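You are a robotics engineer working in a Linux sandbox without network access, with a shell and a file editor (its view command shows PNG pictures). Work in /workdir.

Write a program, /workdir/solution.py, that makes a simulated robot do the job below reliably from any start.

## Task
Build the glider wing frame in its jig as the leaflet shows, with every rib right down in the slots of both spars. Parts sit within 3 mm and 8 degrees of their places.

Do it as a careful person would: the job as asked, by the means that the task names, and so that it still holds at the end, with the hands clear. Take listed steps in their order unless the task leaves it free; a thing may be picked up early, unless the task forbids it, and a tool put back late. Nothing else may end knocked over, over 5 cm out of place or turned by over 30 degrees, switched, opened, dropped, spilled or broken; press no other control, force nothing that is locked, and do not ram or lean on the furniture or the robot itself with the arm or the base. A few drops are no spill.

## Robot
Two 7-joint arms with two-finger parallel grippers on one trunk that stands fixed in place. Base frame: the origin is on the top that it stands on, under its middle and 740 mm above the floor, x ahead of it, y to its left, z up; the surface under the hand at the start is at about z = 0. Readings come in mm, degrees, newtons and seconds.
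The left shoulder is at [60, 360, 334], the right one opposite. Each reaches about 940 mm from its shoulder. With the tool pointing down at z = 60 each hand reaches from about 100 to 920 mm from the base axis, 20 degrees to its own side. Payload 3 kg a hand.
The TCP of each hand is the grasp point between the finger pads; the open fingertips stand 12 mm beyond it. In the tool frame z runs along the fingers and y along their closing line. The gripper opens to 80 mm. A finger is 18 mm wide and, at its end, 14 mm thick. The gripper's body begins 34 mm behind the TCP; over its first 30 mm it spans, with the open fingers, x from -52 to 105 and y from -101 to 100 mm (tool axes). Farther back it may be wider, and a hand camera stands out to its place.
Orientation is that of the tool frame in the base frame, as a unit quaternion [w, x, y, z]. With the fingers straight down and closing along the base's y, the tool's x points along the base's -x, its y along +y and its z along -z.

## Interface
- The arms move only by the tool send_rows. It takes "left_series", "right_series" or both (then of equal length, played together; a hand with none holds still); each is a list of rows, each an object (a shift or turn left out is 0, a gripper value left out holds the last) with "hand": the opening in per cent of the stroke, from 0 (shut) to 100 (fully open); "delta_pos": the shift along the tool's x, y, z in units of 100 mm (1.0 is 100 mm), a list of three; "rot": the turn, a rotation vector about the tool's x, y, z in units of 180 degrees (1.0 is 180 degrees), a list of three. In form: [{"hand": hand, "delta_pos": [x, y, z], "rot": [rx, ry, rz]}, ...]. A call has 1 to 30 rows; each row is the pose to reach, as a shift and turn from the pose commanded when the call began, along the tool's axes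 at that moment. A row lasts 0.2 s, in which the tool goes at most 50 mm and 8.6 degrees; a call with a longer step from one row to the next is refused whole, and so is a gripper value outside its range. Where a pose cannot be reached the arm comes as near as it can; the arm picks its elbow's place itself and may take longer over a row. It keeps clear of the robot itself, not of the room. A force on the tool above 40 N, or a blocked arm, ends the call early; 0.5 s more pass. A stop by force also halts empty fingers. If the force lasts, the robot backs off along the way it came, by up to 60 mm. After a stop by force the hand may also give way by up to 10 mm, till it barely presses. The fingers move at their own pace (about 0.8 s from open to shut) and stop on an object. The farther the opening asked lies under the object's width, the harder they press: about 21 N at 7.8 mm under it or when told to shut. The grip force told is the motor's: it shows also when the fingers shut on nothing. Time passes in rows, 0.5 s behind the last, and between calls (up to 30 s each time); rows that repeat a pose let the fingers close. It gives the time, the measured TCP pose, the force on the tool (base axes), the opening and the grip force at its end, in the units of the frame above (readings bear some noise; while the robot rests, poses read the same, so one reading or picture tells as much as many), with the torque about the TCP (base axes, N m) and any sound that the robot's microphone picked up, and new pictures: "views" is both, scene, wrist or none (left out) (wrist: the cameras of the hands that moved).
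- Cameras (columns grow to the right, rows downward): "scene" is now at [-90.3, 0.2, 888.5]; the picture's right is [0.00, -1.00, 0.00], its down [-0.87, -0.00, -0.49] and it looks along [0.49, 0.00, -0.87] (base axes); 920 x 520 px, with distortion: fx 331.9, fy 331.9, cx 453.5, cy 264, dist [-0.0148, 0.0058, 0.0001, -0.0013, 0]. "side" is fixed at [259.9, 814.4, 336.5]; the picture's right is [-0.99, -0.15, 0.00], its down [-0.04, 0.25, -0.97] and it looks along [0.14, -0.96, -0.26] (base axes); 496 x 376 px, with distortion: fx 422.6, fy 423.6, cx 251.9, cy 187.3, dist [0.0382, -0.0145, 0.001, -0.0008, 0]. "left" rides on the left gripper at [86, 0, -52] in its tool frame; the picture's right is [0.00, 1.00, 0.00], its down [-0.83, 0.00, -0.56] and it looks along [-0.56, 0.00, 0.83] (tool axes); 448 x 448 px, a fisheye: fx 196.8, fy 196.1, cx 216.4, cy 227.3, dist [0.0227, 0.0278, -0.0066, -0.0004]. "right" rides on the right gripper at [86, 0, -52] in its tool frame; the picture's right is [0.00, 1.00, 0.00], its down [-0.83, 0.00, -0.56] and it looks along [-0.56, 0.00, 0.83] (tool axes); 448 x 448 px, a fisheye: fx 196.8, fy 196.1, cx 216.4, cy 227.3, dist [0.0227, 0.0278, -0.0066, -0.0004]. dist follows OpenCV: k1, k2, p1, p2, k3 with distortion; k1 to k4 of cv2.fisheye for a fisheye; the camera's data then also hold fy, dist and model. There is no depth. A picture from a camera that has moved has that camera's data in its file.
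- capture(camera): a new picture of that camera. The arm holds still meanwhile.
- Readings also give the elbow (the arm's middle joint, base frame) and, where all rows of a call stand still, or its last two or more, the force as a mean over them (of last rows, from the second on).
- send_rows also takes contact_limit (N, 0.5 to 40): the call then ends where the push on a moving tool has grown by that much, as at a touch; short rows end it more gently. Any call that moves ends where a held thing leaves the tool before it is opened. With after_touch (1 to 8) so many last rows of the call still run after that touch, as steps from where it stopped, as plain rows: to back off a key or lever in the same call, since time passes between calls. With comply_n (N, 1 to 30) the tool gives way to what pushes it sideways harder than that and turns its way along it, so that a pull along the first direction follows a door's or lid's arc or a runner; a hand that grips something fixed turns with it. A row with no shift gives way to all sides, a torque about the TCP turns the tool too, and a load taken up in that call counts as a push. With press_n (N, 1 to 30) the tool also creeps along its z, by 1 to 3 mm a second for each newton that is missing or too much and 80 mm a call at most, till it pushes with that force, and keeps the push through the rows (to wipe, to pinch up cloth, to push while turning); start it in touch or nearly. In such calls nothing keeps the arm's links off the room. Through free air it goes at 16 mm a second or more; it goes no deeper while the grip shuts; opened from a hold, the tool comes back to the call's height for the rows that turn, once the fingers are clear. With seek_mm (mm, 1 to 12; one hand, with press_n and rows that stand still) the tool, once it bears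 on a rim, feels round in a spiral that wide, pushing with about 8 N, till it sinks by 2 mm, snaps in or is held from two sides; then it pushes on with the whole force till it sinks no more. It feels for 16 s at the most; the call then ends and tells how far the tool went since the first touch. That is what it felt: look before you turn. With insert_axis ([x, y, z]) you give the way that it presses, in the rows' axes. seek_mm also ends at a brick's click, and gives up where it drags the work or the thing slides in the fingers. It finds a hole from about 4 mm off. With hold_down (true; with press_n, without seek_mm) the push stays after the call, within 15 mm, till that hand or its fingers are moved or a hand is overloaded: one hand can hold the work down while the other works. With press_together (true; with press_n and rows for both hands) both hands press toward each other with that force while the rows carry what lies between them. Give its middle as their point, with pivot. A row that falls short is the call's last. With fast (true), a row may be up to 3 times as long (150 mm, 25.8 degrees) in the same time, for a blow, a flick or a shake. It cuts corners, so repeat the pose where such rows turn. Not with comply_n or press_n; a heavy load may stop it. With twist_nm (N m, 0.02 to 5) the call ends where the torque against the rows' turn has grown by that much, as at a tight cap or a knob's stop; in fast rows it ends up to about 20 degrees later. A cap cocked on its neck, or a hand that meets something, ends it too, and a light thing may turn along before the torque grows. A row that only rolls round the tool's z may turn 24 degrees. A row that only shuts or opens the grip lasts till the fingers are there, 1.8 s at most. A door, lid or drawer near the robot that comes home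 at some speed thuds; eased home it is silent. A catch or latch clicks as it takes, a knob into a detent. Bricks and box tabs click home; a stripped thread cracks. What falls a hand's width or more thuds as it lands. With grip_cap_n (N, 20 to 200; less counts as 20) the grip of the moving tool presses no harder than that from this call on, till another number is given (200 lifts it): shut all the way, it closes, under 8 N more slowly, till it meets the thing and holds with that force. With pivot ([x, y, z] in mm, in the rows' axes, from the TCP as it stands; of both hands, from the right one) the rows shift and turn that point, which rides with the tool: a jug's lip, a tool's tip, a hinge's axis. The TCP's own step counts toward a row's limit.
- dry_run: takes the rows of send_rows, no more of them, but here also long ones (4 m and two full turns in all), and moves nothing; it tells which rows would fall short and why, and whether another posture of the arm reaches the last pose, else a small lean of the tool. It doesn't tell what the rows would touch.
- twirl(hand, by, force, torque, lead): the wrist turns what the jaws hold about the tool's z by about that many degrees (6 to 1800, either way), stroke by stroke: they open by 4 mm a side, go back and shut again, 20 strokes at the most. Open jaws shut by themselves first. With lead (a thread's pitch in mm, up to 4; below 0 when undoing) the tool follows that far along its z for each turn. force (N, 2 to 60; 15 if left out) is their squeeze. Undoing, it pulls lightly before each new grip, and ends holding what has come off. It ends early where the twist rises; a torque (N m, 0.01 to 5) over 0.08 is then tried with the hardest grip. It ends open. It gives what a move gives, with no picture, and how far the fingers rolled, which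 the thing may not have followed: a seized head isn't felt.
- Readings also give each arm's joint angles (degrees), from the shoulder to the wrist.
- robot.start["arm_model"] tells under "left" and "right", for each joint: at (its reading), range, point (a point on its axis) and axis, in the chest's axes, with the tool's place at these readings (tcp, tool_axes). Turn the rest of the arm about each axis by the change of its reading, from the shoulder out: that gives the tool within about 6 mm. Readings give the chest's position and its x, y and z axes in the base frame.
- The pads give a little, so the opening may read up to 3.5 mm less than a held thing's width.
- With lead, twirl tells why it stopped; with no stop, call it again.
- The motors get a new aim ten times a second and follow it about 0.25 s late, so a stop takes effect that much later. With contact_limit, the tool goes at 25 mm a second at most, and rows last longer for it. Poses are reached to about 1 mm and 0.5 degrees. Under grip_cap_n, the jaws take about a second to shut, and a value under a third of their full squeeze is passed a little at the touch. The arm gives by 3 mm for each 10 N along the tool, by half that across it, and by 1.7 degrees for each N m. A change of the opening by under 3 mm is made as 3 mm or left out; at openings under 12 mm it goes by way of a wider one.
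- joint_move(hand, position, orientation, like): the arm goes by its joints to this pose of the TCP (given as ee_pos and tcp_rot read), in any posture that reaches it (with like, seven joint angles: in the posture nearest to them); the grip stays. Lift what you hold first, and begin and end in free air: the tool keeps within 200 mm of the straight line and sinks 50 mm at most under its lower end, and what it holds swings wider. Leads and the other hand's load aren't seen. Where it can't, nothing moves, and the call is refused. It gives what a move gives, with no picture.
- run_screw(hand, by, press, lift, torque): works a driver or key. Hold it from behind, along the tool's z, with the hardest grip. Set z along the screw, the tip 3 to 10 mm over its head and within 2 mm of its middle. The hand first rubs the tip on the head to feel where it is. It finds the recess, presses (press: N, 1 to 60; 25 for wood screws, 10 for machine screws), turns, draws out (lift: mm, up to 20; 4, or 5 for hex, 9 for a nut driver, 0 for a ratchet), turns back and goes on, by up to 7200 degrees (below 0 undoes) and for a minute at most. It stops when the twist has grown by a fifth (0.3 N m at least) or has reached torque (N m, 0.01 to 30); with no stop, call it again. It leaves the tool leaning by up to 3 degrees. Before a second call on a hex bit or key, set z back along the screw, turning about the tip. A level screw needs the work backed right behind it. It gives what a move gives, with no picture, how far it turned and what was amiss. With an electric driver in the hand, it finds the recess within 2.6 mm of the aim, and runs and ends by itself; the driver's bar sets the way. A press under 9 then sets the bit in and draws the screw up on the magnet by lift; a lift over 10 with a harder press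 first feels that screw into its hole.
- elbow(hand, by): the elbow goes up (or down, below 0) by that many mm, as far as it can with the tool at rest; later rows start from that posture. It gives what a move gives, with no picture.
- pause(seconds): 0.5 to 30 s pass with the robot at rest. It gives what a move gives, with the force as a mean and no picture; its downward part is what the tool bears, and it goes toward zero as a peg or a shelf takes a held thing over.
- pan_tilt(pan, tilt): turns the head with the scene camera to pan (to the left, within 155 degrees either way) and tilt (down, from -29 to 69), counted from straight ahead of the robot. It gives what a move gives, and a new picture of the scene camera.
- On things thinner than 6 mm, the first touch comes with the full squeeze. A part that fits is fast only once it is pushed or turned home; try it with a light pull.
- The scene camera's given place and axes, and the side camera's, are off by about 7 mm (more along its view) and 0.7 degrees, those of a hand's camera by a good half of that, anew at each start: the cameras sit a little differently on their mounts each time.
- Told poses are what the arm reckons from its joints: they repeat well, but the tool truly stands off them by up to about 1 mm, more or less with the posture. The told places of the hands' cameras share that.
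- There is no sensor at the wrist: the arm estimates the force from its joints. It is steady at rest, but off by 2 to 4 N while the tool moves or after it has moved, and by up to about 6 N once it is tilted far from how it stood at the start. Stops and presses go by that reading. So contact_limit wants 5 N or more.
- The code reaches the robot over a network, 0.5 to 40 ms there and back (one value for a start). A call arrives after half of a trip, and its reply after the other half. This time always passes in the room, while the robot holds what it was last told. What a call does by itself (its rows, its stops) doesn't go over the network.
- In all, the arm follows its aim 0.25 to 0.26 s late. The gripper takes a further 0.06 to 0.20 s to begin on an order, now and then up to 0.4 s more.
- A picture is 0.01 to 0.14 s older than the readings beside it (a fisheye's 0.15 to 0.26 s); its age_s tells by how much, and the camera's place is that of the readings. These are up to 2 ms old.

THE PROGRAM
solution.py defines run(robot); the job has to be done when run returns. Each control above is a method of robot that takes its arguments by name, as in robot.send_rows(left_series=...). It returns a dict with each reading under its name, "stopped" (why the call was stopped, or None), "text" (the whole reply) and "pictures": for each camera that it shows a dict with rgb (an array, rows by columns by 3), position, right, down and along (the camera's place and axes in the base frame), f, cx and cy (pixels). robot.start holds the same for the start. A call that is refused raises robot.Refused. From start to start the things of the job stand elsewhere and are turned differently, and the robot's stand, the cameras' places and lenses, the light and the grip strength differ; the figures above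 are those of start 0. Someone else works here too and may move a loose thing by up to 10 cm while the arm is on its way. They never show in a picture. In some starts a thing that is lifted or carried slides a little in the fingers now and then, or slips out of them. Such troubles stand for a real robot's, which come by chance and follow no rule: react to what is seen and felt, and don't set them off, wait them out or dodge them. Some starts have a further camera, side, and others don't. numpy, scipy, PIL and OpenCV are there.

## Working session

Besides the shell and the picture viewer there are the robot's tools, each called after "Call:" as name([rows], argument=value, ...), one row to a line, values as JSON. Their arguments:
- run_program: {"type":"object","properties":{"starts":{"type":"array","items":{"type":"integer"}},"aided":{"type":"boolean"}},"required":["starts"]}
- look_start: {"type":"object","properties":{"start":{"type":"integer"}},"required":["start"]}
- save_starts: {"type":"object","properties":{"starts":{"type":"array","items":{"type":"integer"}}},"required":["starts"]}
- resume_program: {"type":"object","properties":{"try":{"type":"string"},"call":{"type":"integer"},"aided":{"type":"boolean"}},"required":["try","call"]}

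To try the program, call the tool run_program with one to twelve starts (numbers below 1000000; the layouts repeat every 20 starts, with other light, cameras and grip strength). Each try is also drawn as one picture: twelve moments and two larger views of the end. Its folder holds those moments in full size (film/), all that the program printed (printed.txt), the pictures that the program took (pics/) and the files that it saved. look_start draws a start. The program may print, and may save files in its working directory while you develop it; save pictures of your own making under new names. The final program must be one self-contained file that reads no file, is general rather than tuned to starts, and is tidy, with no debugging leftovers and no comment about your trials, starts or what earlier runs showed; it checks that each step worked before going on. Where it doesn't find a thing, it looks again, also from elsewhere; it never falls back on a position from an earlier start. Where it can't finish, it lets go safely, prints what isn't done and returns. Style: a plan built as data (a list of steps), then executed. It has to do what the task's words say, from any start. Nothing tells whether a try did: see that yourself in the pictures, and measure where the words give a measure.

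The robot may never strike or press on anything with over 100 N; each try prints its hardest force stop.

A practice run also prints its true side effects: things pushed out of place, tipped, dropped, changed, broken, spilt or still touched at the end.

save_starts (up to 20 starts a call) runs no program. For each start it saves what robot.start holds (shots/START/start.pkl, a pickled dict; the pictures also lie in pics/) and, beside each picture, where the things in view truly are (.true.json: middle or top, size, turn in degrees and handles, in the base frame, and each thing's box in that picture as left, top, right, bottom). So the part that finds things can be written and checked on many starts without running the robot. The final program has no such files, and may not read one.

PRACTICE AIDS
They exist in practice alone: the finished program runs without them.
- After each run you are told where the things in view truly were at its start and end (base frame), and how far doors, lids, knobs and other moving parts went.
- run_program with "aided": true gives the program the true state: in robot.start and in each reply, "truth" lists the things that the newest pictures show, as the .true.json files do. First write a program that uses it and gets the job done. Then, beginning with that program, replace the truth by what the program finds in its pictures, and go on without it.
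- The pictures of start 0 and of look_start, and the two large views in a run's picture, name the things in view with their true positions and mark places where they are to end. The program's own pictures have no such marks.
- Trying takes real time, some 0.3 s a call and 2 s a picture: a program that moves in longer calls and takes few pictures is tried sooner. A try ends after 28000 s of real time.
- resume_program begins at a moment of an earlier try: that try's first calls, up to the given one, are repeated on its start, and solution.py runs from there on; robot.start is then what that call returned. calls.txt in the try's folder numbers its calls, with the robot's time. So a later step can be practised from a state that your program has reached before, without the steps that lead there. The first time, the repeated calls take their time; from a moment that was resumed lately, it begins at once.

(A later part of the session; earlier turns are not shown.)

```bash
cd /workdir && cat src/c_kit.py src/d_arm.py
```

```text
# ---------------------------------------------------------------- the kit, as measured

ORANGE = Paint((2.45, 0.49, 0.07), 0.35, darkest=0.25)
WHITE = Paint((1.0, 1.0, 1.0), 0.25, darkest=1.9)
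BLUE = Paint((0.19, 0.65, 2.16), 0.4)
YELLOW = Paint((1.85, 1.1, 0.05), 0.25)
GREEN = Paint((0.7, 1.25, 1.05), 0.14)
LIGHT_WOOD = Paint((1.45, 1.02, 0.53), 0.2, darkest=0.4)
DARK_WOOD = Paint((1.74, 0.83, 0.43), 0.16, brightest=0.7)
BLACK = Paint((1.0, 1.0, 1.0), 0.45, brightest=0.35)
INK = Paint((0.85, 1.1, 1.05), 0.4, brightest=0.55)

# The jig's frame: the origin is on the board, in the middle of the main spar's line; x points to the rear spar.
BOARD_HEIGHT = 9.0
REAR_AT, TUBE_AT, TUBE_SEAT = 62.0, 22.0, 19.0
STATIONS = {30: 200, 90: 180, 150: 160}


def slot(at, width, mouth, floor):
    """Outline of a slot with a chamfered mouth, as met when going round the part."""
    s = np.sign(floor - mouth)
    side = [(width / 2 + 0.8, mouth), (width / 2, mouth + 1.2 * s), (width / 2, floor)]
    return [(at - s * a, b) for a, b in side] + [(at + s * a, b) for a, b in side[::-1]]


def spar_shape(height):
    slots = [p for at in (150, 90, 30, -30, -90, -150) for p in slot(at, 6.8, height, height / 2)]
    return Shape(Prism([(-170, 0), (170, 0), (170, height)] + slots + [(-170, height)], -2.5, 2.5))


def rib_top(x, chord, height):
    """Height of a rib's upper edge at x behind its main notch."""
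    s = np.clip(x / chord + 0.3, 0, 1)
    nose = 0.3 + 0.7 * np.sqrt(np.clip(1 - (1 - s / 0.3) ** 2, 0, 1))
    tail = 0.03 + 9.7 * (0.2969 * s**0.5 - 0.126 * s - 0.3516 * s**2 + 0.2843 * s**3 - 0.1015 * s**4)
    return height * np.where(s < 0.3, nose, tail) + np.interp(s, (0, 0.07, 0.25, 0.43, 0.8, 1), (-0.15, -0.4, 0, -0.25, 0, 0.4))


def rib_shape(chord, height):
    s = np.array([0, .004, .012, .025, .05, .08, .12, .17, .23, .3, .37, .45, .55, .65, .75, .85, .93, 1])
    x = (s - 0.3) * chord
    under = [(a, 0.3 * height * (1 - np.sqrt(1 - (1 - b / 0.17) ** 2))) for a, b in zip(x, s) if 0 < b < 0.18]
    top = [(a, rib_top(a, chord, height)) for a in x[::-1] if abs(a - TUBE_AT) > 7]
    notch = slot(TUBE_AT, 8.8, rib_top(TUBE_AT, chord, height), TUBE_SEAT)
    top = [p for p in top if p[0] > TUBE_AT] + notch + [p for p in top if p[0] < TUBE_AT]
    return Shape(Prism(under + slot(0, 5.8, 0, 10.3) + slot(REAR_AT, 5.8, 0, 7.3) + [(x[-1], 0)] + top, -3, 3))


def strokes(*ends):
    """Points and directions along printed lines, each given by its two ends."""
    rows = [(p, unit(np.subtract(b, a))) for a, b in ends for p in np.linspace(a, b, int(np.linalg.norm(np.subtract(b, a)) / 5) + 1)]
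    return np.array(rows).transpose(1, 0, 2)


def pattern(yes, no):
    """Probes for sweep(): places that have the paint, and places that have not."""
    return np.array([(*p, 1 / len(yes)) for p in yes] + [(*p, -1 / len(no)) for p in no])


def rectangle(x0, x1, y0, y1, z, step=20):
    xs, ys = (np.arange(a + step / 2, b, step) for a, b in ((x0, x1), (y0, y1)))
    return [(x, y, z) for x in xs for y in (y0, y1)] + [(x, y, z) for x in (x0, x1) for y in ys]


def top_pattern(shape):
    """Probes along the top of an upright part, beside it and beyond its ends."""
    x, y, z = shape.points.T
    ridge = [(at, z[np.abs(x - at) < 4].max()) for at in np.linspace(x.min() + 4, x.max() - 4, 14)]
    beyond = [(at + s * d, top) for s, (at, top) in ((-1, ridge[0]), (1, ridge[-1])) for d in (11, 15, 19, 23)]

    def pairs(places, apart):
        return [(at, s * apart, top) for at, top in places for s in (-1, 1)]

    return pattern(pairs(ridge, 0.6 * y.max()), pairs(ridge[::2], y.max() + 7) + pairs(beyond, 0.6 * y.max()))


def borders(panels, scale):
    """Points along the borders of the leaflet's panels, drawn to this scale about their middles."""
    corners = np.array(panels, float)
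    corners = scale * corners + (1 - scale) * corners.mean(1, keepdims=True)
    points = np.concatenate([corners + t * (np.roll(corners, 1, 1) - corners) for t in (0.2, 0.5, 0.8)])
    return SHEET(np.insert(points.reshape(-1, 2), 2, 0, axis=1))


JIG_SHAPE = Shape(box(-75, 155, -195, 195, -BOARD_HEIGHT, 0), spacing=20)
JIG_RIM = Shape(*[box(x, x + 5, -195, 195, -BOARD_HEIGHT, 0) for x in (-75, 150)], spacing=1000)
JIG_PATTERN = pattern(rectangle(-63, 143, -183, 183, 0, 40) + [(x, y, 0) for x in (-10, 10, 23, 52, 72, 85) for y in (-60, 0, 60)],
                      rectangle(-73, 153, -193, 193, 0, 40) + [(x, y, 0) for x in (0, REAR_AT) for y in range(-160, 161, 40)])
JIG_LINES = strokes(*[((a, s * y, 0), (b, s * y, 0)) for y, chord in STATIONS.items() for s in (-1, 1)
                      for a, b in ((5 - 0.3 * chord, -8), (8, 54), (70, 0.7 * chord - 5))],
                    *[((x, a, 0), (x, b, 0)) for x in (0, REAR_AT) for a, b in ((-82, -38), (-22, 22), (38, 82))])

# The rails of the racks beside and behind the jig, which the fingers keep off.
RAILS = Shape(*[box(x0, x1, *sorted((s * y0, s * y1)), -BOARD_HEIGHT, top) for s in (-1, 1)
                for x0, x1, y0, y1, top in ((180, 280, 110, 130, 1), (54, 72, 241, 359, -1), (154, 172, 241, 359, -1))], spacing=20)

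# Beyond the racks the hands stay above the height of a carton, and they never leave the bench sideways.
KEEP_OUT = Shape(*[box(-900, 900, *sorted((s * near, s * 1500)), -100, top) for s in (-1, 1) for near, top in ((415, 45), (475, 1500))],
                 spacing=1000)

# The leaflet's frame: the origin is on the table, under the middle of the sheet's foot; x points away from the reader.
SHEET = Pose((0, 0, 6), turn(Y, -60))
LEAFLET_SHAPE = Shape(box(0, 300, -210, 210, -120, 0, SHEET), box(0, 193, -210, 210, 0, 4), spacing=20)
DARK_PANELS = [[(225, 196), (262, 167), (226, 75), (190, 103)], [(50, 62), (86, 31), (50, -61), (14, -30)],
               [(79, -75), (79, -192), (12, -192), (12, -75)]]
LEAFLET_PATTERN = pattern(borders(DARK_PANELS, 0.85), borders(DARK_PANELS, 1.15))


CUBE_TURNS = Rotation.create_group('O').as_matrix().round()


@dataclass(eq=False)
class Kind:
    """A kind of part. Its frame: x along it, y across it, z up from its underside."""
    name: str
    paint: Paint
    shape: Shape    # the first prism bears the paint
    count: int
    width: float    # between the fingers
    grip: tuple     # where the TCP is on it
    openings: tuple
    leans: tuple    # (pitch, roll) that the hand may have on it, the best first
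    reversible: bool = True

    def __post_init__(self):
        self.painted = Shape(self.shape.prisms[0])
        self.pattern = top_pattern(self.painted)
        low, high = self.painted.points.min(0), self.painted.points.max(0)
        self.middle, self.length = (low + high) / 2, high[0] - low[0]
        self.skin = self.shape.prisms[0].skin(7)
        xs, beyond = np.linspace(-0.45, 0.45, 14) * self.length, [s * (self.length / 2 + d) for s in (-1, 1) for d in (10, 15, 20, 25)]
        self.bar = pattern([(x, 0, 0) for x in xs], [(x, y, 0) for x in xs[::2] for y in (-30, 30)] + [(x, 0, 0) for x in beyond])
        self.slender = self.length > 100
        self.sides = [R for R in CUBE_TURNS if R[0, 0] or not self.slender]
        self.tumbles = [R @ turn(X if self.slender else Z, half) for R in self.sides if R[0, 0] >= 0 or not self.reversible for half in (0, 45)]
        self.stations = np.arange(10, self.length - (5 if self.reversible else 30), 16) - self.length / 2 if self.slender else [0]

    def turned(self, pose, yaw):
        """The pose turned about the part's middle."""
        return pose * Pose(self.middle - turn(Z, yaw) @ self.middle, turn(Z, yaw))

    def twins(self, pose):
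        """The poses in which the part looks the same as in this one."""
        return [pose, self.turned(pose, 180)] if self.reversible else [pose]

    def upright(self, pose, ground=BOARD_HEIGHT):
        """The part standing at the height ground, with the place and the turn of this pose."""
        R = turn(Z, pose.yaw)
        return Pose((pose(self.middle) - R @ self.middle) * (1, 1, 0) + ground * Z, R)

    def apart(self, pose, other):
        """How far apart, seen from above, the part's middles are in two poses."""
        return np.linalg.norm((pose(self.middle) - other(self.middle))[:2])

    def alike(self, pose, other):
        """Whether the part lies about the same in two poses, but for a shift along itself."""
        shift = (pose(self.middle) - other(self.middle)) @ pose.R
        return np.linalg.norm(shift[1:]) < 4 and any(twin.off(other)[1] < 15 for twin in self.twins(pose))

    def squared(self, pose):
        """The pose without a slight roll, which the fingers undo. Of a square part, any face will do for the top."""
        roll = np.degrees(np.arctan2(pose.R[2, 1], pose.R[2, 2]))
        lean, slight = ((roll + 45) % 90 - 45, 20) if self.middle[2] == self.width / 2 else (roll, 10)
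        R = pose.R @ turn(X, lean * (abs(lean) > slight) - roll)
        return Pose(pose(self.middle) - R @ self.middle, R)

    def needs_turning(self, held):
        """Whether one hand alone cannot stand up a part that is held so."""
        return self.slender and held.R[2, 2] > -0.5

    def hold(self, R, station):
        """A hold with the tool's axes R, this far along the part from its middle.

        Returns the pose, in the part's frame, of fingertips that just reach both faces to be gripped; and the width between these.
        """
        tips = Pose(self.middle + station * X, R)
        points = tips.inv()(self.shape.points)
        _, y, z = points[np.abs(points[:, 0]) < 9].T
        return tips * Pose((0, (y.min() + y.max()) / 2, max(z[y < y.min() + 1].min(), z[y > y.max() - 1].min()))), np.ptp(y)

    def next_hold(self, held):
        """The hold by which the other hand takes over a part that is held so: a quarter turn nearer its top. None if there is no room."""
        x, _, z = held.inv().R.T
        way = np.sign(x[0])
        station = held.inv().p[0] - self.middle[0] - way * (70 + 110 * max(0, way * z[0]))
        side = max((R for R in self.sides if R[0, 0] == way and abs(R[:, 2] @ z) < 0.5), key=lambda R: R[2, 2])
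        return self.hold(side @ turn(Y, 180), station) if self.stations[0] <= station <= self.stations[-1] else None


def rib_kind(name, paint, chord, height):
    return Kind(name, paint, rib_shape(chord, height), 2, 6, (3.5, 0, 30), (20, 14), ((14, 0), (19, 0), (7, 0)), reversible=False)


ACROSS = Pose(R=turn(Z, 90))
ROLLS = tuple((0, side * roll) for roll in (0, 8, 14, 19, 23, 27) for side in (1, -1))
SADDLE_SHAPE = Shape(Prism([(-20, 0)] + slot(0, 5.8, 0, 15) + [(20, 0), (20, 17), (-20, 17)], -26, 26, ACROSS),
                     box(-10.5, 10.5, -6, 6, 17, 35), box(-15, 15, -6, 6, 17, 20), box(-14.5, 14.5, -2.5, 2.5, 38, 40))

MAIN_SPAR = Kind('main spar', LIGHT_WOOD, spar_shape(20), 1, 5, (0, 0, 20), (22, 27, 16), ROLLS)
REAR_SPAR = Kind('rear spar', DARK_WOOD, spar_shape(14), 1, 5, (0, 0, 14), (22, 16), ROLLS)
ORANGE_RIB = rib_kind('orange rib', ORANGE, 200, 31)
WHITE_RIB = rib_kind('white rib', WHITE, 180, 29)
BLUE_RIB = rib_kind('blue rib', BLUE, 160, 27)
TUBE = Kind('carbon tube', BLACK, Shape(box(-170, 170, -4, 4, 0, 8)), 1, 8, (0, 0, 15), (18, 14, 12), ROLLS)
SADDLE = Kind('servo saddle', YELLOW, SADDLE_SHAPE, 1, 12, (0, 0, 34), (34,), ((0, 0), (10, 0), (-10, 0), (-20, 0)))
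KINDS = [MAIN_SPAR, REAR_SPAR, ORANGE_RIB, WHITE_RIB, BLUE_RIB, TUBE, SADDLE]


# ---------------------------------------------------------------- the arms

HAND_POINTS = Shape(
    Prism([(-102, -100), (102, -100), (102, -48), (98, -39), (88, -33.5), (-88, -33.5), (-98, -39), (-102, -48)], -26, 26, ACROSS),
    Prism([(26, -100), (108, -85), (108, -45), (72, -45)], -15, 15),
    box(-54, -26, -16, 16, -84, -42),
    Prism([(50 * np.cos(a), 50 * np.sin(a)) for a in np.radians(range(0, 360, 45))], -260, -100, Pose(R=turn(X, 90))),
    spacing=12).points
WRIST_RADIUS = 128
HANDS_APART = 160
ROWS_TO_STOP = 3
FINGER_POINTS = Shape(Prism([(0, 12), (0, -34), (26, -34), (26, -28), (14, -5), (14, 12)], -9, 9, ACROSS), spacing=3).points


def finger_points(opening):
    one = FINGER_POINTS + Y * opening / 2
    return np.r_[one, one * (1, -1, 1)]


def hand_cover(gap):
    """Palm and fingers as they hide things from the hand's camera, a little generous."""
    sections = [(11, gap / 2 - 0.3, gap / 2 + 17, -10, 13.5), (12, gap / 2 + 1, gap / 2 + 28, -36, -9)]
    fingers = [box(-half, half, *sorted((s * inner, s * outer)), z0, z1) for half, inner, outer, z0, z1 in sections for s in (-1, 1)]
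    return Shape(*fingers, box(-30, 26, -104, 104, -110, -31), spacing=100)


def attitude(yaw=0, pitch=0, roll=0):
    """The tool pointing down, then turned and leant. Unturned, it has its camera on the robot's side."""
    return turn(Z, yaw) @ turn(Y, pitch) @ turn(X, roll) @ turn(Y, 180)


def heading(tool):
    return float(np.degrees(np.arctan2(-tool.R[0, 1], tool.R[1, 1])))


class Trouble(Exception):
    """Something did not go as planned."""


class Arm:
    """One arm: its readings, the pose it was last sent to, its camera and what it holds."""

    def __init__(self, robot, side):
        self.robot, self.side = robot, side
        self.sign = 1 if side == 'left' else -1
        self.shoulder, self.bias = np.array([60, 360 * self.sign, 334]), np.zeros(3)
        self.read(robot.start)
        self.aim = self.pose
        self.mount = self.pose.inv() * View(robot.start['pictures'][side]).pose
        self.kind = self.held = self.dropped = None

    def read(self, reply):
        w, *xyz = reply[f'{self.side}_tcp_rot']
        self.pose = Pose(reply[f'{self.side}_ee_pos'] + self.bias, Rotation.from_quat([*xyz, w]).as_matrix())
        self.push = reply[f'{self.side}_force'][2]
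        self.gap = reply[f'{self.side}_finger_gap']
        self.joints = list(reply[f'{self.side}_joint angles'])
        self.elbow_out = self.sign * (reply[f'{self.side}_elbow'][1] - self.shoulder[1])

    def correct(self, shift):
        """Shifts all readings, so that both arms agree on where things are."""
        self.bias, self.pose, self.aim = self.bias + shift, self.pose.shifted(shift), self.aim.shifted(shift)

    def twist(self, tool):
        """About the last joint's angle in this pose."""
        x, y, _ = tool.p - self.shoulder
        return (self.sign * (heading(tool) - np.degrees(np.arctan2(y, x))) + 225) % 360 - 225

    def wrist(self, tool):
        """About where the forearm ends in this pose."""
        flange, axis = tool((0, 0, -207)), tool.R[:, 2]
        elbow = (self.shoulder + flange) / 2 + (0, -60 * self.sign, 250)
        return flange + 88 * unit(np.cross(axis, np.cross(elbow - flange, axis)))

    def strain(self, tool):
        """By how many mm or degrees the pose lies outside the arm's easy reach, in which the upper arm hardly leans back."""
        reach, twist = self.wrist(tool) - self.shoulder, self.twist(tool)
        span = np.linalg.norm(reach)
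        back = np.degrees(np.arcsin(reach[2] / span) + np.arccos(np.clip((span**2 - 47600) / (653 * span), -1, 1))) - 75
        return max(0, 235 - span, span - 690, back - 14, twist - 115, -195 - twist)

    def send(self, poses, opening=None, **options):
        """Sends the tool through the poses, one to a row, and returns the last reply."""
        hand, way = {} if opening is None else {'hand': opening / 0.8}, [self.aim] + poses
        for first in range(0, len(poses), 30):
            some = poses[first:first + 30]
            rows = [{'delta_pos': (step[:3] / 100).tolist(), 'rot': (step[3:] / 180).tolist(), **hand} for step in map(self.aim.to, some)]
            reply = self.robot.send_rows(**{f'{self.side}_series': rows}, **options)
            self.read(reply)
            self.aim = self.pose if reply['stopped'] else some[-1]
            if reply['stopped']:
                break
        if self.kind and self.gap < 2:
            row = np.argmin([self.pose.off(pose)[0] for pose in way])
            self.dropped, self.kind = (self.kind, way[max(row - ROWS_TO_STOP, 0)] * self.held), None
            raise Trouble(f'the {self.dropped[0].name} has slipped out of the fingers')
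        return reply

    def move(self, *goals, pace=45, opening=None, **options):
        """Moves through free air by way of the goals, and checks that the hand has arrived."""
        stopped = self.send(path(self.aim, goals, pace, 8), opening, **options)['stopped']
        if stopped or (self.aim.off(self.pose) > (4, 3)).any():
            self.aim = self.pose
            raise Trouble(f'the {self.side} hand did not arrive ({stopped or "out of reach"})')
        self.aim = self.aim.nudged(0.4 * self.aim.to(self.pose))

    def cruise(self, goals, pace, opening):
        """Moves a long way in stages, between which it keeps the elbow from swinging out."""
        poses = path(self.aim, goals, 0.9 * pace, 7.2)
        while poses:
            _, lift, roll = self.joints[:3]
            if self.elbow_out > 22 or (abs(roll) > 35 and lift < 20):
                self.unwind(20 if lift > 5 else 0)
            count = int(np.clip(min(45 - self.elbow_out, 80 - abs(self.joints[0])) / 6, 3, 12))
            self.move(*poses[:count], pace=pace, opening=opening)
            poses = poses[count:]

    def unwind(self, lean):
        """Turns the upper arm so that the elbow leans this far inward, away from the room's walls, when the arm reaches out."""
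        swing, lift, roll = self.joints[:3]
        inward = lean * self.sign
        if abs(roll - inward) > 10:
            x, y, z, w = Rotation.from_matrix(self.aim.R).as_quat().tolist()
            self.read(self.robot.joint_move(hand=self.side, position=(self.aim.p - self.bias).tolist(), orientation=[w, x, y, z],
                                            like=[swing + roll - inward, lift, inward] + self.joints[3:]))

    def grip(self, opening):
        self.send([self.aim] * 4, opening)

    def let_go(self, opening, away):
        self.kind = None
        self.grip(opening)
        self.move(self.aim.shifted(2 * unit(away)), self.aim.shifted(away), pace=15)

    def look(self):
        view = View(self.send([self.aim] * 2, views='wrist')['pictures'][self.side])
        view.pose, view.covers = self.pose * self.mount, [(hand_cover(self.gap), self.pose)]
        return view

    def press(self, home, goal, force):
        """Sinks straight toward home, till goal mm above it or till it pushes with the force.

        Under a push the arm gives outward from its shoulder, so the aim leans against that.
        Takes the push off again and returns the height reached.
        """
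        rows, ease = (2, 0.5) if self.kind else (4, 2.0)
        free, drift, outward = self.push, np.zeros(3), unit((home.p - self.shoulder) * (1, 1, 0))
        asked = height = self.pose.p[2] - home.p[2]
        while height > goal + 0.7 and asked > goal - 12 and self.push - free < force:
            asked -= np.clip(min(height - goal, 0.3 * (force + 2 - self.push + free)), 1.2, 3)
            drift = (drift - 0.5 * (self.pose.p - home.p) * (1, 1, 0)).clip(-1, 1)
            step = self.aim.to(home.shifted(drift - 0.12 * max(self.push - free, 0) * outward + asked * Z))
            stopped = self.send([self.aim.nudged(step * (n + 1) / rows) for n in range(rows)])['stopped']
            height = min(height, self.pose.p[2] - home.p[2])
            if stopped:
                break
        self.send(between(self.aim, Pose(self.pose.p + ease * Z, self.aim.R), 3, 8))
        return height
```

```bash
cd /workdir && cat src/e_bench.py
```

```text
# ---------------------------------------------------------------- finding, taking and fitting parts

HEAD_TURNS = [(0, 0), (18, -4), (-18, -4), (0, -12)]
LOOSE_SEARCH = [(0, 0), (0, 1.5), (0, -1.5), (-1.5, 0), (1.5, 0), (0, 3), (0, -3)]
RIB_STARTED = 6.8   # no higher than this over its seat, a rib is in the main spar's slot
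RIB_ASTRIDE = 10.5  # no higher than this, it has the spar in its notch
MEETING = np.array([380, 0, 145])   # where the hands pass a part from one to the other
SPARE_PLACES = [Pose((x, side * y, z), turn(Z, yaw))
                for x, y, z in ((95, 223, -BOARD_HEIGHT), (345, 300, -BOARD_HEIGHT), (345, 260, -BOARD_HEIGHT), (345, 340, -BOARD_HEIGHT),
                                (290, 300, -BOARD_HEIGHT), (110, 2, 0), (-40, 2, 0))
                for side in (1, -1) for yaw in (0, 180, 90, -90, 45, -45)]
DRAGS = np.array([way * np.array(shift) for shift in ((0, 25, 0), (60, 0, 0), (100, 0, 0), (0, 60, 0), (140, 0, 0)) for way in (1, -1)])


@dataclass
class Grasp:
    """How to take a part: the tool's pose, the part's pose in the tool, and the fingers' gap when open and when shut, give or take play."""
    tool: Pose
    held: Pose
    opening: float
    width: float
    play: float = 1.5

    @property
    def up(self):
        return unit(Z - self.tool.R[2, 1] * self.tool.R[:, 1])

    @property
    def ready(self):
        return self.tool.shifted(45 * self.up)


class Bench:
    """What is known of the bench, and the skills for working at it."""

    def __init__(self, robot):
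        self.robot = robot
        self.arms = self.left, self.right = Arm(robot, 'left'), Arm(robot, 'right')
        self.head_error = Pose()
        self.jig = self.leaflet = None
        self.loose = {kind: [] for kind in KINDS}
        self.seated = []
        self.astray = False     # whether the part in work, the first loose one of its kind, may lie anyhow
        self.tried = []         # poses of the tool in which it did not get that part
        self.origin = Pose()    # where that part was last lifted
        self.last_arm = self.left

    # -- what stands where

    def fitted(self):
        """The parts already in their seats, as bodies."""
        return [(kind.shape, self.jig * seat) for kind, seat in self.seated]

    def fixed(self):
        return [(JIG_SHAPE, self.jig), (LEAFLET_SHAPE, self.leaflet)] + self.fitted()

    def lookalikes(self):
        """What has the colours of loose parts but is none."""
        return [(JIG_RIM, self.jig), (LEAFLET_SHAPE, self.leaflet)] + self.fitted()

    def is_seated(self, seat):
        return any(seat is other for _, other in self.seated)

    def missing(self, kind):
        return kind.count - sum(other is kind for other, _ in self.seated)

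    def mislay(self, kind, pose):
        """Notes that the part in work has come to lie somewhere about this pose."""
        self.loose[kind].insert(0, kind.upright(pose))
        self.astray = True

    def bodies(self, without=None):
        """All that can hide a part or be knocked, but for the loose part with the pose without."""
        loose = [(kind.shape, pose) for kind, poses in self.loose.items() for pose in poses[:self.missing(kind)] if pose is not without]
        return self.fixed() + [(RAILS, self.jig)] + loose

    def room(self, arm, tool, points, bodies):
        """How far these points of the tool stay from everything, up to 20 mm; less where the pose strains the arm."""
        wrist, points = clearance([arm.wrist(tool)], [(LEAFLET_SHAPE, self.leaflet)]) - WRIST_RADIUS, tool(points)
        hands = np.linalg.norm((tool.p - self.parking(self.other(arm)).p)[:2]) - HANDS_APART
        return min(clearance(points, bodies + [(KEEP_OUT, self.jig)]), points[:, 2].min(), wrist, hands, 20 - 10 * arm.strain(tool))

    # -- moving about

    def arms_for(self, kind, pose):
        """Both arms, first the one that is better placed for the part."""
        return self.arms[::-1] if self.jig.inv()(pose(kind.middle))[1] < -150 else self.arms

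    def other(self, arm):
        return self.left if arm is self.right else self.right

    def alone(self, arm):
        """The arm, once the other one is out of its way."""
        self.park(self.other(arm))
        return arm

    def travel(self, arm, goal, opening=None):
        """Takes the hand to the goal by the first of several ways that keeps clear, else by the clearest."""
        def ways():
            yield [goal]
            for height in (120, 300) if arm.kind else (120,):
                first, last = (pose.shifted(max(0, height - pose.p[2]) * Z) for pose in (start, goal))
                yield [first, last, goal]
                enter, leave = (pose.shifted((175 - self.jig.inv()(pose.p)[0]) * self.jig.R @ X) for pose in (first, last))
                halfway = Pose((enter.p + leave.p) / 2, attitude())
                halfway.R = attitude(arm.sign * ((arm.twist(start) + arm.twist(goal)) / 2 - arm.twist(halfway)))
                yield [first, enter, halfway, leave, last, goal]

        start, bodies = arm.aim, self.bodies()
        points = np.r_[HAND_POINTS, finger_points(max(arm.gap, opening or 0))[::5]]
        if arm.kind:
            points = np.r_[points, arm.held(arm.kind.shape.points[::3])]
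        enough = min(self.room(arm, pose, points, bodies) for pose in (start, goal)) - 1
        best = (-np.inf, None)
        for way in ways():
            room = min(self.room(arm, pose, points, bodies) for pose in path(start, way, 25, 15))
            best = max(best, (room, way), key=lambda option: option[0])
            if room >= enough:
                break
        arm.cruise(best[1], 32 if arm.kind else 48, opening)

    def parking(self, arm):
        return self.jig * Pose((265, 340 * arm.sign, 250), attitude())

    def park(self, *arms):
        for arm in arms:
            if arm.aim.off(self.parking(arm))[0] > 10:
                self.travel(arm, self.parking(arm))
            arm.unwind(20)

    def draw_back(self):
        """Takes both hands from where they began, first toward the robot and then to the sides."""
        for arm in self.arms:
            arm.move(arm.aim.shifted((min(0, 500 - arm.aim.p[0]), 0, 20)), self.parking(arm), opening=22)

    # -- the head's camera

    def head_views(self, first=0):
        """Pictures from the head, each time turned another way."""
        middle = self.jig((150, 0, 0)) if self.jig else 400 * X
        for pan, tilt in HEAD_TURNS[first:] + HEAD_TURNS[:first]:
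            reply = self.robot.pan_tilt(pan=float(np.degrees(np.arctan2(middle[1], middle[0] + 90)) + pan), tilt=62 + tilt)
            view = View(reply['pictures']['scene'])
            view.pose = view.pose * self.head_error
            yield view

    def spot_jig(self):
        """A view from the head that shows the jig, and the jig's pose in it."""
        for view in self.head_views():
            for _, rough in sweep([view], GREEN, JIG_PATTERN, [], (450, 0), 400, 3, np.arange(-90, 90, 1.5), (BOARD_HEIGHT,))[:2]:
                pose, share = fit_lines(JIG_LINES, rough, [view], [], (5, 5, 0, 0, 0, 2), np.zeros(6), (3, 2))
                if share > 0.45:
                    return view, pose
        raise Trouble('the jig is not to be seen')

    def find_jig(self):
        self.jig = self.spot_jig()[1]

    def find_leaflet(self):
        for view in self.head_views():
            for score, pose in sweep([view], INK, LEAFLET_PATTERN, [(JIG_SHAPE, self.jig)], (550, 0), 300, 2, range(-45, 46))[:1]:
                if score > 0.45:
                    self.leaflet = pose
                    return
        raise Trouble('the leaflet is not to be seen')

    def calibrate_head(self):
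        """Corrects the head's camera till it sees the jig where the hands' cameras do."""
        view, seen = self.spot_jig()
        told, view.pose = view.pose, self.jig * seen.inv() * view.pose
        fit_lines(JIG_LINES, self.jig, [view], [], np.zeros(6), (7, 7, 10, 0.5, 0.5, 0.5), (2, 2))
        self.head_error = self.head_error * told.inv() * view.pose

    def take_stock(self, attempt=0):
        """Lists for each kind the places where such a part is seen, the likeliest first.

        Later attempts look with the head turned another way, and with the hands' cameras.
        """
        views = [next(self.head_views(attempt % len(HEAD_TURNS)))]
        if attempt > 1:
            views += [self.left.look(), self.right.look()]
        masks = self.lookalikes() if attempt else self.fixed()
        for kind in filter(self.missing, KINDS):
            yaws, lifts = np.arange(-90, 90 if kind.reversible else 270, 1.5), (0 if kind is SADDLE else 8,)
            peaks = [peak for view in views for peak in sweep([view], kind.paint, kind.pattern, masks, self.jig((170, 0, 0)), 430, 3, yaws, lifts)]
            self.loose[kind] = []
            for score, pose in sorted(peaks, key=lambda peak: -peak[0]):
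                taken = [(kind.shape, other) for other in self.loose[kind]] + [(KEEP_OUT, self.jig)]
                on_bench = abs(self.jig.inv()(pose(kind.shape.points))[:, 0] - 180).max() < 380
                if score > 0.3 and on_bench and clearance(pose([kind.middle]), taken) > 10:
                    self.loose[kind].append(pose if abs(pose.yaw) <= 90 else kind.turned(pose, 180))

    # -- the hands' cameras

    def calibrate(self, side):
        """Shows the jig's lines to a hand's camera from several sides: this fixes both the camera and the jig."""
        arm = getattr(self, side)
        for height in (90, 125):
            views = []
            for yaw, pitch in ((-55, 25), (0, 14), (90, 28), (90, -15)):
                R = attitude(-arm.sign * yaw, pitch)
                self.travel(arm, self.jig * Pose((45, 0, height) + turn(Z, -arm.sign * yaw) @ (pitch + 20, 0, 0), R))
                views.append(arm.look())
            yaws = self.jig.yaw + np.arange(-4, 4.1, 0.5)
            for _, rough in sweep(views, GREEN, JIG_PATTERN, [], self.jig.p, 50, 1.5, yaws, (BOARD_HEIGHT,))[:1]:
                pose, share = fit_lines(JIG_LINES, rough, views, [], (10, 10, 2, 0, 0, 2), (4, 4, 4, 0.5, 0.5, 0.5), (12, 6, 3, 2))
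                if share > 0.6:
                    arm.mount = arm.pose.inv() * views[-1].pose
                    if arm is self.left:
                        self.jig = Pose((*pose.p[:2], BOARD_HEIGHT), pose.R)
                    arm.correct(self.jig.p - pose.p)
                    self.park(arm)
                    return
        raise Trouble(f"the {side} hand's camera does not make out the jig's lines")

    def viewpoint(self, arm, kind, pose, views=()):
        """A pose of the tool from which its camera sees the whole part, from above and from one side: another side than in the views."""
        points, bodies, cover = np.r_[HAND_POINTS, finger_points(arm.gap)[::5]], self.bodies(), hand_cover(arm.gap)
        part, options = pose(kind.shape.points[::7]), []
        for yaw, pitch, bearing, height in itertools.product(range(0, 360, 45), (0, 14), range(0, 360, 45), (140, 175)):
            R = attitude(pose.yaw + yaw, pitch)
            tool = Pose(pose(kind.middle + 75 * turn(Z, bearing) @ Y) + height * Z - R @ arm.mount.p, R)
            camera = tool * arm.mount
            seen = (unit(part - camera.p) @ camera.R[:, 2] > 0.55) & ~hidden(part, camera.p, [(cover, tool)])
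            cost = 30 * (1 - seen.mean()) + 0.03 * (height - 140) + 4 * min(bearing % 180, -bearing % 180) / 45
            cost += sum(8 * (1 - ramp(abs((camera.p - view.pose.p) @ pose.R @ Y), 0, 100)) for view in views)
            cost += 0.01 * abs(arm.twist(tool)) + 0.005 * np.linalg.norm(tool.p - self.jig((100, 0, 0)))
            options.append((self.room(arm, tool, points, bodies) - cost, tool))
        merit, tool = max(options, key=lambda option: option[0])
        if merit < 0:
            raise Trouble(f'there is no room to look at the {kind.name}')
        return tool

    def match(self, kind, pose, views, others):
        """Fits an upright part that stands within a few mm of the pose. Returns its pose and how well it fits."""
        yaw = 600 / kind.length
        for spans, blur in (((8, 5, 7, 0, 0, yaw), 1.5), ((3, 1.5, 2.5, 0, 0, yaw / 3), 1), ((12, 0, 0, 0, 0, 0), 1)):
            pose = align(kind.painted, kind.paint, pose, views, others + [(kind.shape, pose)], spans, blur)
        return refine(kind.shape, pose, views, others, (2, 2, 2, 0.5, 0.2, 2))

    def look_at(self, kind, pose, views=()):
        """A view of the upright part in this pose, from another side than the views."""
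        arm = self.alone(self.arms_for(kind, pose)[0])
        self.travel(arm, self.viewpoint(arm, kind, pose, views), kind.openings[0])
        return arm.look()

    def recognise(self, kind, near, others):
        """The pose of a part that stands upright within a hand's width or so of the pose near, or None."""
        for _ in range(3):
            view, yaws = self.look_at(kind, near), np.arange(0, 180 if kind.reversible else 360, 1.0)
            peaks = [peak for lift in (0, 8)
                     for _, peak in sweep([view], kind.paint, kind.pattern, self.lookalikes(), near(kind.middle), 170, 2, yaws, (lift,))[:2]]
            turns = (0, 90) if kind is SADDLE else (0,) if kind.reversible else (0, 180)
            fits = [self.match(kind, kind.turned(start, yaw), [view], others) for start in [near] + peaks for yaw in turns]
            pose, share = max((fit for fit in fits if fit[0].p[2] < BOARD_HEIGHT + 4), key=lambda fit: fit[1], default=(near, 0))
            if share < 0.5:
                return None
            if kind.apart(pose, near) < 40:
                return pose
            near = pose

    def locate(self, kind, near, others):
        """The pose of a part that lies anyhow within two hands' widths of the pose near, or None."""
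        alike = [body for body in others if body[0] is kind.shape]
        masks = [(JIG_RIM, self.jig), (LEAFLET_SHAPE, self.leaflet)] + alike
        best, views = (near, 0), []
        for again in range(4):
            aim = kind.upright(best[0])
            for _ in range(2):
                views.append(self.look_at(kind, aim, views))
            fits = [(pose, score) for pose, score in make_out(kind, views, [best[0], self.origin], masks, others)
                    if all(kind.apart(pose, other) > 6 for _, other in alike)]
            pose, score = fits[0] if fits else (near, 0)
            if again and score > 0.45 and kind.apart(pose, best[0]) < 40:
                return kind.squared(pose)
            best = max(best, (pose, score), key=lambda fit: fit[1])
            views = views if kind.apart(best[0], aim) < 50 and len(views) < 4 else []

    def confirm(self, kind, view, pose, others):
        """Corrects the part's place across and its turn in a view along it. Returns its pose and how well it fits."""
        pose = align(kind.painted, kind.paint, pose, [view], others + [(kind.shape, pose)], (0, 2, 0, 0, 0, 150 / kind.length))
< truncated lines 282-413 >
...sp.tool, grasp.ready))
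                merit = min(hand / 12, rooms[grasp.opening] / 3) - cost - 5e-4 * abs(arm.twist(grasp.tool) + 40)
                if hand > 5 and merit > best[0]:
                    best = (merit, (arm, grasp))
        return best[1]

    def bring_up(self, kind, pose, others, seat):
        """Does something toward having the part stand upright with room around it."""
        choice = len(self.tried) % 4 < 3 and self.improvise(kind, pose, others)
        if not choice:
            return self.drag(kind, pose, others)
        arm, grasp = choice
        self.take(self.alone(arm), kind, grasp)
        while kind.needs_turning(arm.held):
            arm = self.hand_over(arm)
        self.put_aside(arm, seat)

    def hand_over(self, giver):
        """Passes the held part to the other hand, which takes it a quarter turn nearer its top. Returns that hand's arm."""
        kind, taker = giver.kind, self.other(giver)
        tips, width = kind.next_hold(giver.held)
        first, second = giver.held.inv(), tips * Pose(-Z)
        along, up = np.sign(first.R[0, 0]) * X, -unit(unit(first.R[:, 2] * (0, 1, 1)) + second.R[:, 2])
        R = turn(Z, 90 * giver.sign) @ np.array([along, np.cross(up, along), up])
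        self.travel(giver, Pose(MEETING - R @ (first.p + second.p) / 2, R) * first)
        self.clasp(taker, kind, Grasp(giver.pose * giver.held * second, second.inv(), width + 24, width, 3))
        giver.let_go(giver.gap + 20, -60 * giver.aim.R @ Z)
        return self.alone(taker)

    def touch_down(self, arm, tool, opening=None):
        """Brings the hand down gently till it bears on something, which is expected about this pose. Returns how far above the pose that is."""
        self.travel(arm, tool.shifted(35 * Z), opening)
        arm.send(between(arm.aim, tool.shifted(14 * Z), 6, 8), contact_limit=12)
        return arm.press(tool, -5, 8)

    def put_aside(self, arm, seat=None):
        """Sets the held part down, as upright as the hand allows, in a free place from which it can be taken to the seat."""
        def resting(pitch):
            part = Pose(R=attitude(0, pitch)) * arm.held
            return part.shifted(-part(kind.middle) * (1, 1, 0) - part(kind.shape.points)[:, 2].min() * Z)

        def free(place):
            points = place(kind.shape.points[::3])
            return (clearance(points + Z, others) > 0 and clearance(points, [body for body in others if body[0] is not JIG_SHAPE]) > 12
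                    and self.room(arm, place * arm.held.inv(), HAND_POINTS, others) > 5)

        def handy(place):
            upright = kind.upright(place, place(kind.shape.points)[:, 2].min())
            return kind.apart(place, self.origin) > 20 and any(self.plan_grasp(taker, kind, upright, others, seat, 0.7) for taker in self.arms)

        kind, others = arm.kind, self.bodies()
        rests = [part for part in map(resting, range(-30, 46)) if (part * arm.held.inv())(HAND_POINTS)[:, 2].min() > 6]
        rest = min(rests, key=lambda part: part(kind.middle)[2] - 40 * part.R[2, 2], default=resting(0))
        places = list(filter(free, (self.jig * spare * rest for spare in SPARE_PLACES)))
        if not places:
            raise Trouble(f'there is no room to set the {kind.name} down')
        place = next(filter(handy, places), places[0])
        self.touch_down(arm, place * arm.held.inv())
        self.mislay(kind, place)
        arm.let_go(min(arm.gap + 16, 80), 45 * Z)

    def drag(self, kind, pose, others):
        """Slides a part that cannot be gripped, under the closed fingertips, to where it can."""
        frame, points = kind.upright(pose), pose(kind.shape.points)
        middle = points[np.abs(kind.shape.points[:, 0] - kind.middle[0]) < 20]
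        top = middle[middle[:, 2] > middle[:, 2].max() - 2].mean(0)
        for shift in DRAGS @ frame.R.T:
            options = []
            for arm, yaw, pitch, aside in itertools.product(self.arms, range(0, 360, 90), (0, -10, -20, -28, 20), (0, 6, -6)):
                tool = Pose(top + aside * frame.R @ Y, attitude(frame.yaw + yaw, pitch)) * Pose((9 * np.sign(pitch), 0, -12))
                ends = (tool, tool.shifted(shift))
                fingers = min(clearance(at.shifted(2 * Z)(finger_points(0)), others) for at in ends)
                if fingers > 1.5 and self.untried(ends[1]):
                    hand = min(self.room(arm, at, HAND_POINTS, others) for at in ends)
                    options.append((min(hand, 10) - 0.05 * abs(pitch) - 0.2 * abs(aside) - 0.005 * abs(arm.twist(tool)), arm, tool))
            merit, arm, tool = max(options, key=lambda option: option[0], default=(0, None, None))
            if merit > 2 and clearance(points + shift + 3 * Z, others) > 0 and self.improvise(kind, pose.shifted(shift), others):
                self.tried.append(tool.shifted(shift))
                pressed = tool.shifted((self.touch_down(self.alone(arm), tool, 0) - 1.5) * Z)
                arm.send(path(arm.aim, [pressed, pressed.shifted(shift)], 5, 8), contact_limit=20)
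                self.loose[kind][0] = pose.shifted((arm.pose.p - tool.p) * (1, 1, 0))
                return arm.move(arm.aim.shifted(5 * Z), arm.aim.shifted(45 * Z), pace=15)
        self.tried = []
        raise Trouble(f'there is no room to take the {kind.name}')

    # -- fitting a part

    def level(self, arm, beside):
        """Rests the held rib on top of both spars, beside its slots. That undoes a swing in the fingers and tells its height there."""
        rest = self.jig * beside * Pose((9, 0, 19.4), turn(Y, 5.5))
        home = rest * arm.held.inv()
        arm.held = home.shifted(self.touch_down(arm, home) * Z).inv() * rest
        arm.move(arm.aim.shifted(20 * Z), pace=10)

    def line_up(self, arm, seat, height, slack):
        """Holds the part this high over its seat and measures both in one picture. slack: how far it may have moved in the fingers.

        Returns the pose in which the tool has the part in its seat.
        """
        kind = arm.kind
        seat = self.jig.inv() * self.seat_for(arm, kind, seat, arm.held)
        over = (self.jig * seat * arm.held.inv()).shifted(height * Z)
        if arm.aim.off(over)[0] > 40:
            self.travel(arm, over.shifted(25 * Z))
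        arm.move(over, pace=10, contact_limit=12)
        view, pose = arm.look(), arm.pose * arm.held
        for share, blur, doubt in ((1, 1.5, 0.1), (1 / 3, 1, 0.02)):
            pose = align(kind.shape.lengthwise(), kind.paint, pose, [view], [], np.multiply(slack, share), blur, doubt)
        pose, _ = refine(kind.shape, pose, [view], self.fitted(), np.maximum(np.multiply(slack, 0.12), (0, 0.4, 0.3, 0.5, 0.2, 0.3)))
        arm.held = arm.pose.inv() * pose
        return self.jig_in(view, self.seated, [(kind.shape, pose)]) * seat * arm.held.inv()

    def try_at(self, arm, home, offset, height, goal, force):
        """Lowers the held part from the height toward goal, at an offset from its seat. Returns the height reached."""
        spot = home.shifted(self.jig.R @ (*offset, 0))
        arm.send(between(arm.aim, spot.shifted(height * Z), 3, 8) + [spot.shifted(height * Z)])
        return arm.press(spot, goal, force)

    def insert(self, arm, seat, clear):
        """Lowers a part that fits loosely from the height clear into its seat. Where it bears on something, it is lifted and measured anew."""
        for offset in LOOSE_SEARCH:
            home = self.line_up(arm, seat, clear + 8, (9, 0, 8, 0, 12 if arm.kind is SADDLE else 6, 0))
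            if self.try_at(arm, home, offset, clear + 2, -5, 11) < clear / 3:
                return
            arm.send(between(arm.aim, arm.aim.shifted((home.p[2] + clear + 15 - arm.aim.p[2]) * Z), 5, 8))
        raise Trouble(f'the {arm.kind.name} does not go into its seat')

    def start_rib(self, arm, seat):
        """Pushes the held rib, nose down, onto the main spar. Its notch grips the spar, so from then on it is not drawn back.

        Its place along itself is measured beside the station, where the printed line of the same colour is not behind it.
        """
        beside, nose_down = seat.shifted(12 * np.sign(seat.p[1]) * Y), Pose(R=turn(Y, -6))
        for along in (0, -1.5, 1.5):
            self.level(arm, beside)
            self.line_up(arm, beside * nose_down, 28, (12, 0, 0, 0, 0, 0))
            home = self.line_up(arm, seat * nose_down, 28, (1, 0, 0, 0, 0, 0))
            height = self.try_at(arm, home, (along, 0), 22, RIB_STARTED - 1.3, 22)
            if height < 14 and self.find_slot(arm, Pose((arm.pose.p[0], *home.p[1:]), home.R), height) < RIB_ASTRIDE:
                return
            arm.send(between(arm.aim, home.shifted(40 * Z), 5, 8))
        raise Trouble(f'the {arm.kind.name} does not go onto the main spar')

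    def find_slot(self, arm, home, height):
        """Works a rib that bears on the rim of its slot along the spar, each way in turn, till it sinks in. Returns its height."""
        def slid():
            return (arm.pose.p - home.p) @ self.jig.R @ Y

        before = np.inf
        for way in (arm.sign, -arm.sign, arm.sign):
            pull = 1.3
            while height > RIB_STARTED and way * slid() < 3.5 and pull < (12 if height < RIB_ASTRIDE else 2):
                sinking = height < before - 0.7
                pull += 0 if sinking else 1.2
                before, height = height, self.try_at(arm, home, (0, slid() if sinking else way * pull), height, RIB_STARTED - 1.3, 22)
        return height

    def release(self, arm, seat, away):
        """Leaves the held part in its seat."""
        self.seated.append((arm.kind, seat))
        self.last_arm = arm
        arm.let_go(max(13, 1.6 * arm.kind.width), away * Z)

    def lay(self, kind, seat, clear):
        """Fits a spar, the tube or the saddle, which goes home while it is held."""
        if not self.is_seated(seat):
            arm = self.pick(kind, seat)
            self.insert(arm, seat, clear)
            self.release(arm, seat, 50)
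        return self.check(self.last_arm, kind, seat)

    def slot_in(self, kind, seat):
        """Fits a rib, which is started while it is held and then pressed home."""
        if not self.is_seated(seat):
            arm = self.pick(kind, seat)
            self.start_rib(arm, seat)
            self.release(arm, seat, 20)
        self.press_home(self.last_arm, kind, seat, 13)

    def press_home(self, arm, kind, seat, proud):
        """Presses a rib, which stands up to proud mm high, into both spars in turn with one fingertip."""
        outline = kind.shape.points[:, ::2]

        def press(x, above, goal, force):
            under = outline[np.abs(outline[:, 0] - x) < 9]
            tips = self.jig * seat * Pose((x, 5.5, (under[:, 1] + np.tan(np.radians(10)) * (under[:, 0] - x)).max()), attitude(0, 10))
            home = tips.nudged((0, 0, -12, 0, 0, 0))
            over = Pose((*home.p[:2], BOARD_HEIGHT + outline[:, 1].max() + 12 + proud + 8), home.R)
            if arm.aim.off(over)[0] > 100:
                self.travel(arm, over.shifted(20 * Z), 0)
            arm.move(over, pace=25, opening=0)
            arm.move(home.shifted((above + 2) * Z), pace=4)
            height = arm.press(home, goal, force)
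            arm.move(over, pace=10)
            return height

        rear = press(REAR_AT, proud, 2.5, 20) if proud > 5 else proud
        main = min(proud, 6)
        for force in (20, 28, 32):
            main = press(-5, main + 1, -3, force)
            rear = press(REAR_AT, rear + 1, -3, force)
            if max(main, rear) < 1.4:
                break
        arm.move(arm.aim.shifted(30 * Z))
        if not -2 < main < RIB_STARTED:
            self.check(arm, kind, seat)
        if not all(-2 < height < 2.2 for height in (main, rear)):
            raise Trouble(f'the {kind.name} stands {main:.1f} mm high at the main spar and {rear:.1f} mm at the rear one')

    def press_ribs(self, ribs):
        """Feels that each rib is still right down, and presses it again."""
        for kind, seat in ribs:
            if not self.is_seated(seat):
                self.slot_in(kind, seat)
        for kind, seat in sorted(ribs, key=lambda rib: rib[1].p[1]):
            self.press_home(self.alone(self.left), kind, seat, 4)

    def check(self, arm, kind, seat):
        """Looks whether a fitted part is in its seat, and returns how far along itself it is off."""
        self.travel(arm, self.viewpoint(arm, kind, self.jig * seat))
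        view, rest = arm.look(), [part for part in self.seated if part[1] is not seat]
        jig = self.jig_in(view, rest, [(kind.shape, self.jig * seat)])
        pose, others = jig * seat, [(other.shape, jig * at) for other, at in rest]
        start = align(kind.painted, kind.paint, pose, [view], others + [(kind.shape, pose)], (25 if kind is TUBE else 5, 0, 0, 0, 0, 0))
        seen, share = refine(kind.shape, start, [view], others, (2, 0.7, 0.5, 1, 0.3, 0.3))
        off = np.abs(pose.to(seen))
        if share < 0.35 or (off > (30 if kind is TUBE else 3, 3, 3, 8, 3, 3)).any():
            self.seated.remove((kind, seat))
            self.mislay(kind, seen)
            raise Trouble(f'the {kind.name} is not in its seat')
        return pose.to(seen)[0]

    def lay_tube(self, kind, seat, clear):
        """Lays the tube in the notches, and slides it along them till it stands out alike at both ends."""
        off, held = self.lay(kind, seat, clear), Pose(kind.grip, attitude()).inv()
        arm = self.last_arm
        tool = self.seat_for(arm, kind, seat, held) * held.inv()
        for _ in range(3):
            if abs(off) < 1.3:
                break
            self.travel(arm, tool.shifted(45 * Z), 13)
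            arm.move(tool, pace=10, contact_limit=12)
            arm.grip(0)
            arm.move(tool.shifted(-off * (self.jig * seat).R @ X), pace=2)
            arm.let_go(13, 50 * Z)
            off = self.check(arm, kind, seat)
        if abs(off) > 2:
            raise Trouble(f'the {kind.name} lies {abs(off):.1f} mm off the middle')

    def hands_clear(self):
        """Lifts the hands off the work, sets down what one of them still holds, and parks them."""
        for arm in sorted(self.arms, key=lambda arm: bool(arm.kind)):
            if arm.aim.p[2] < 90 or arm.aim.off(self.other(arm).aim)[0] < 150:
                arm.move(arm.aim.shifted(2 * Z), arm.aim.shifted(-35 * arm.aim.R @ Z), pace=6)
            if arm.kind:
                self.put_aside(arm)
            self.park(arm)

    def recover(self, attempt):
        """Makes ready for another attempt: hands clear and, unless a part is known to have gone astray, a fresh look at where the parts are."""
        for arm in self.arms:
            if arm.dropped:
                self.mislay(*arm.dropped)
                arm.dropped = None
        if self.jig:
            self.hands_clear()
        if self.leaflet and not self.astray:
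            self.take_stock(attempt)
```

```bash
cd /workdir && cat src/f_plan.py
```

```text
# ---------------------------------------------------------------- the job


def along_span(x, z):
    return Pose((x, 0, z), turn(Z, 90))


RIBS = [(kind, Pose(side * station * Y)) for kind, station in zip((ORANGE_RIB, WHITE_RIB, BLUE_RIB), STATIONS) for side in (-1, 1)]

PLAN = [
    ('find the jig', Bench.find_jig, {}),
    ('draw the hands back', Bench.draw_back, {}),
    ('find the leaflet', Bench.find_leaflet, {}),
    ("calibrate the left hand's camera", Bench.calibrate, {'side': 'left'}),
    ("calibrate the right hand's camera", Bench.calibrate, {'side': 'right'}),
    ("calibrate the head's camera", Bench.calibrate_head, {}),
    ('measure where the leaflet stands', Bench.find_leaflet, {}),
    ('find the parts', Bench.take_stock, {}),
    ('rear spar into the jig', Bench.lay, {'kind': REAR_SPAR, 'seat': along_span(REAR_AT, 0), 'clear': 12}),
    ('main spar into the jig', Bench.lay, {'kind': MAIN_SPAR, 'seat': along_span(0, 0), 'clear': 12}),
    *[(f'{"left" if seat.p[1] > 0 else "right"} {kind.name} into both spars', Bench.slot_in, {'kind': kind, 'seat': seat}) for kind, seat in RIBS],
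    ('every rib right down', Bench.press_ribs, {'ribs': RIBS}),
    ('carbon tube into the notches', Bench.lay_tube, {'kind': TUBE, 'seat': along_span(TUBE_AT, TUBE_SEAT), 'clear': 14}),
    ('servo saddle astride the rear spar', Bench.lay, {'kind': SADDLE, 'seat': along_span(REAR_AT, 0), 'clear': 25}),
    ('hands clear', Bench.hands_clear, {}),
]
ATTEMPTS = 12


def carry_out(bench, name, skill, arguments):
    """Does one step of the plan, if need be in several attempts. Tells whether it is done."""
    for attempt in range(ATTEMPTS):
        try:
            if attempt:
                bench.recover(attempt)
            skill(bench, **arguments)
            return True
        except (Trouble, bench.robot.Refused) as trouble:
            print(f'{name}: {trouble}')
    return False


def run(robot):
    bench = Bench(robot)
    for number, step in enumerate(PLAN):
        if not carry_out(bench, *step):
            print('Not done:', '; '.join(name for name, _, _ in PLAN[number:]))
            carry_out(bench, *PLAN[-1])
            return
    print('The wing frame is built.')
```

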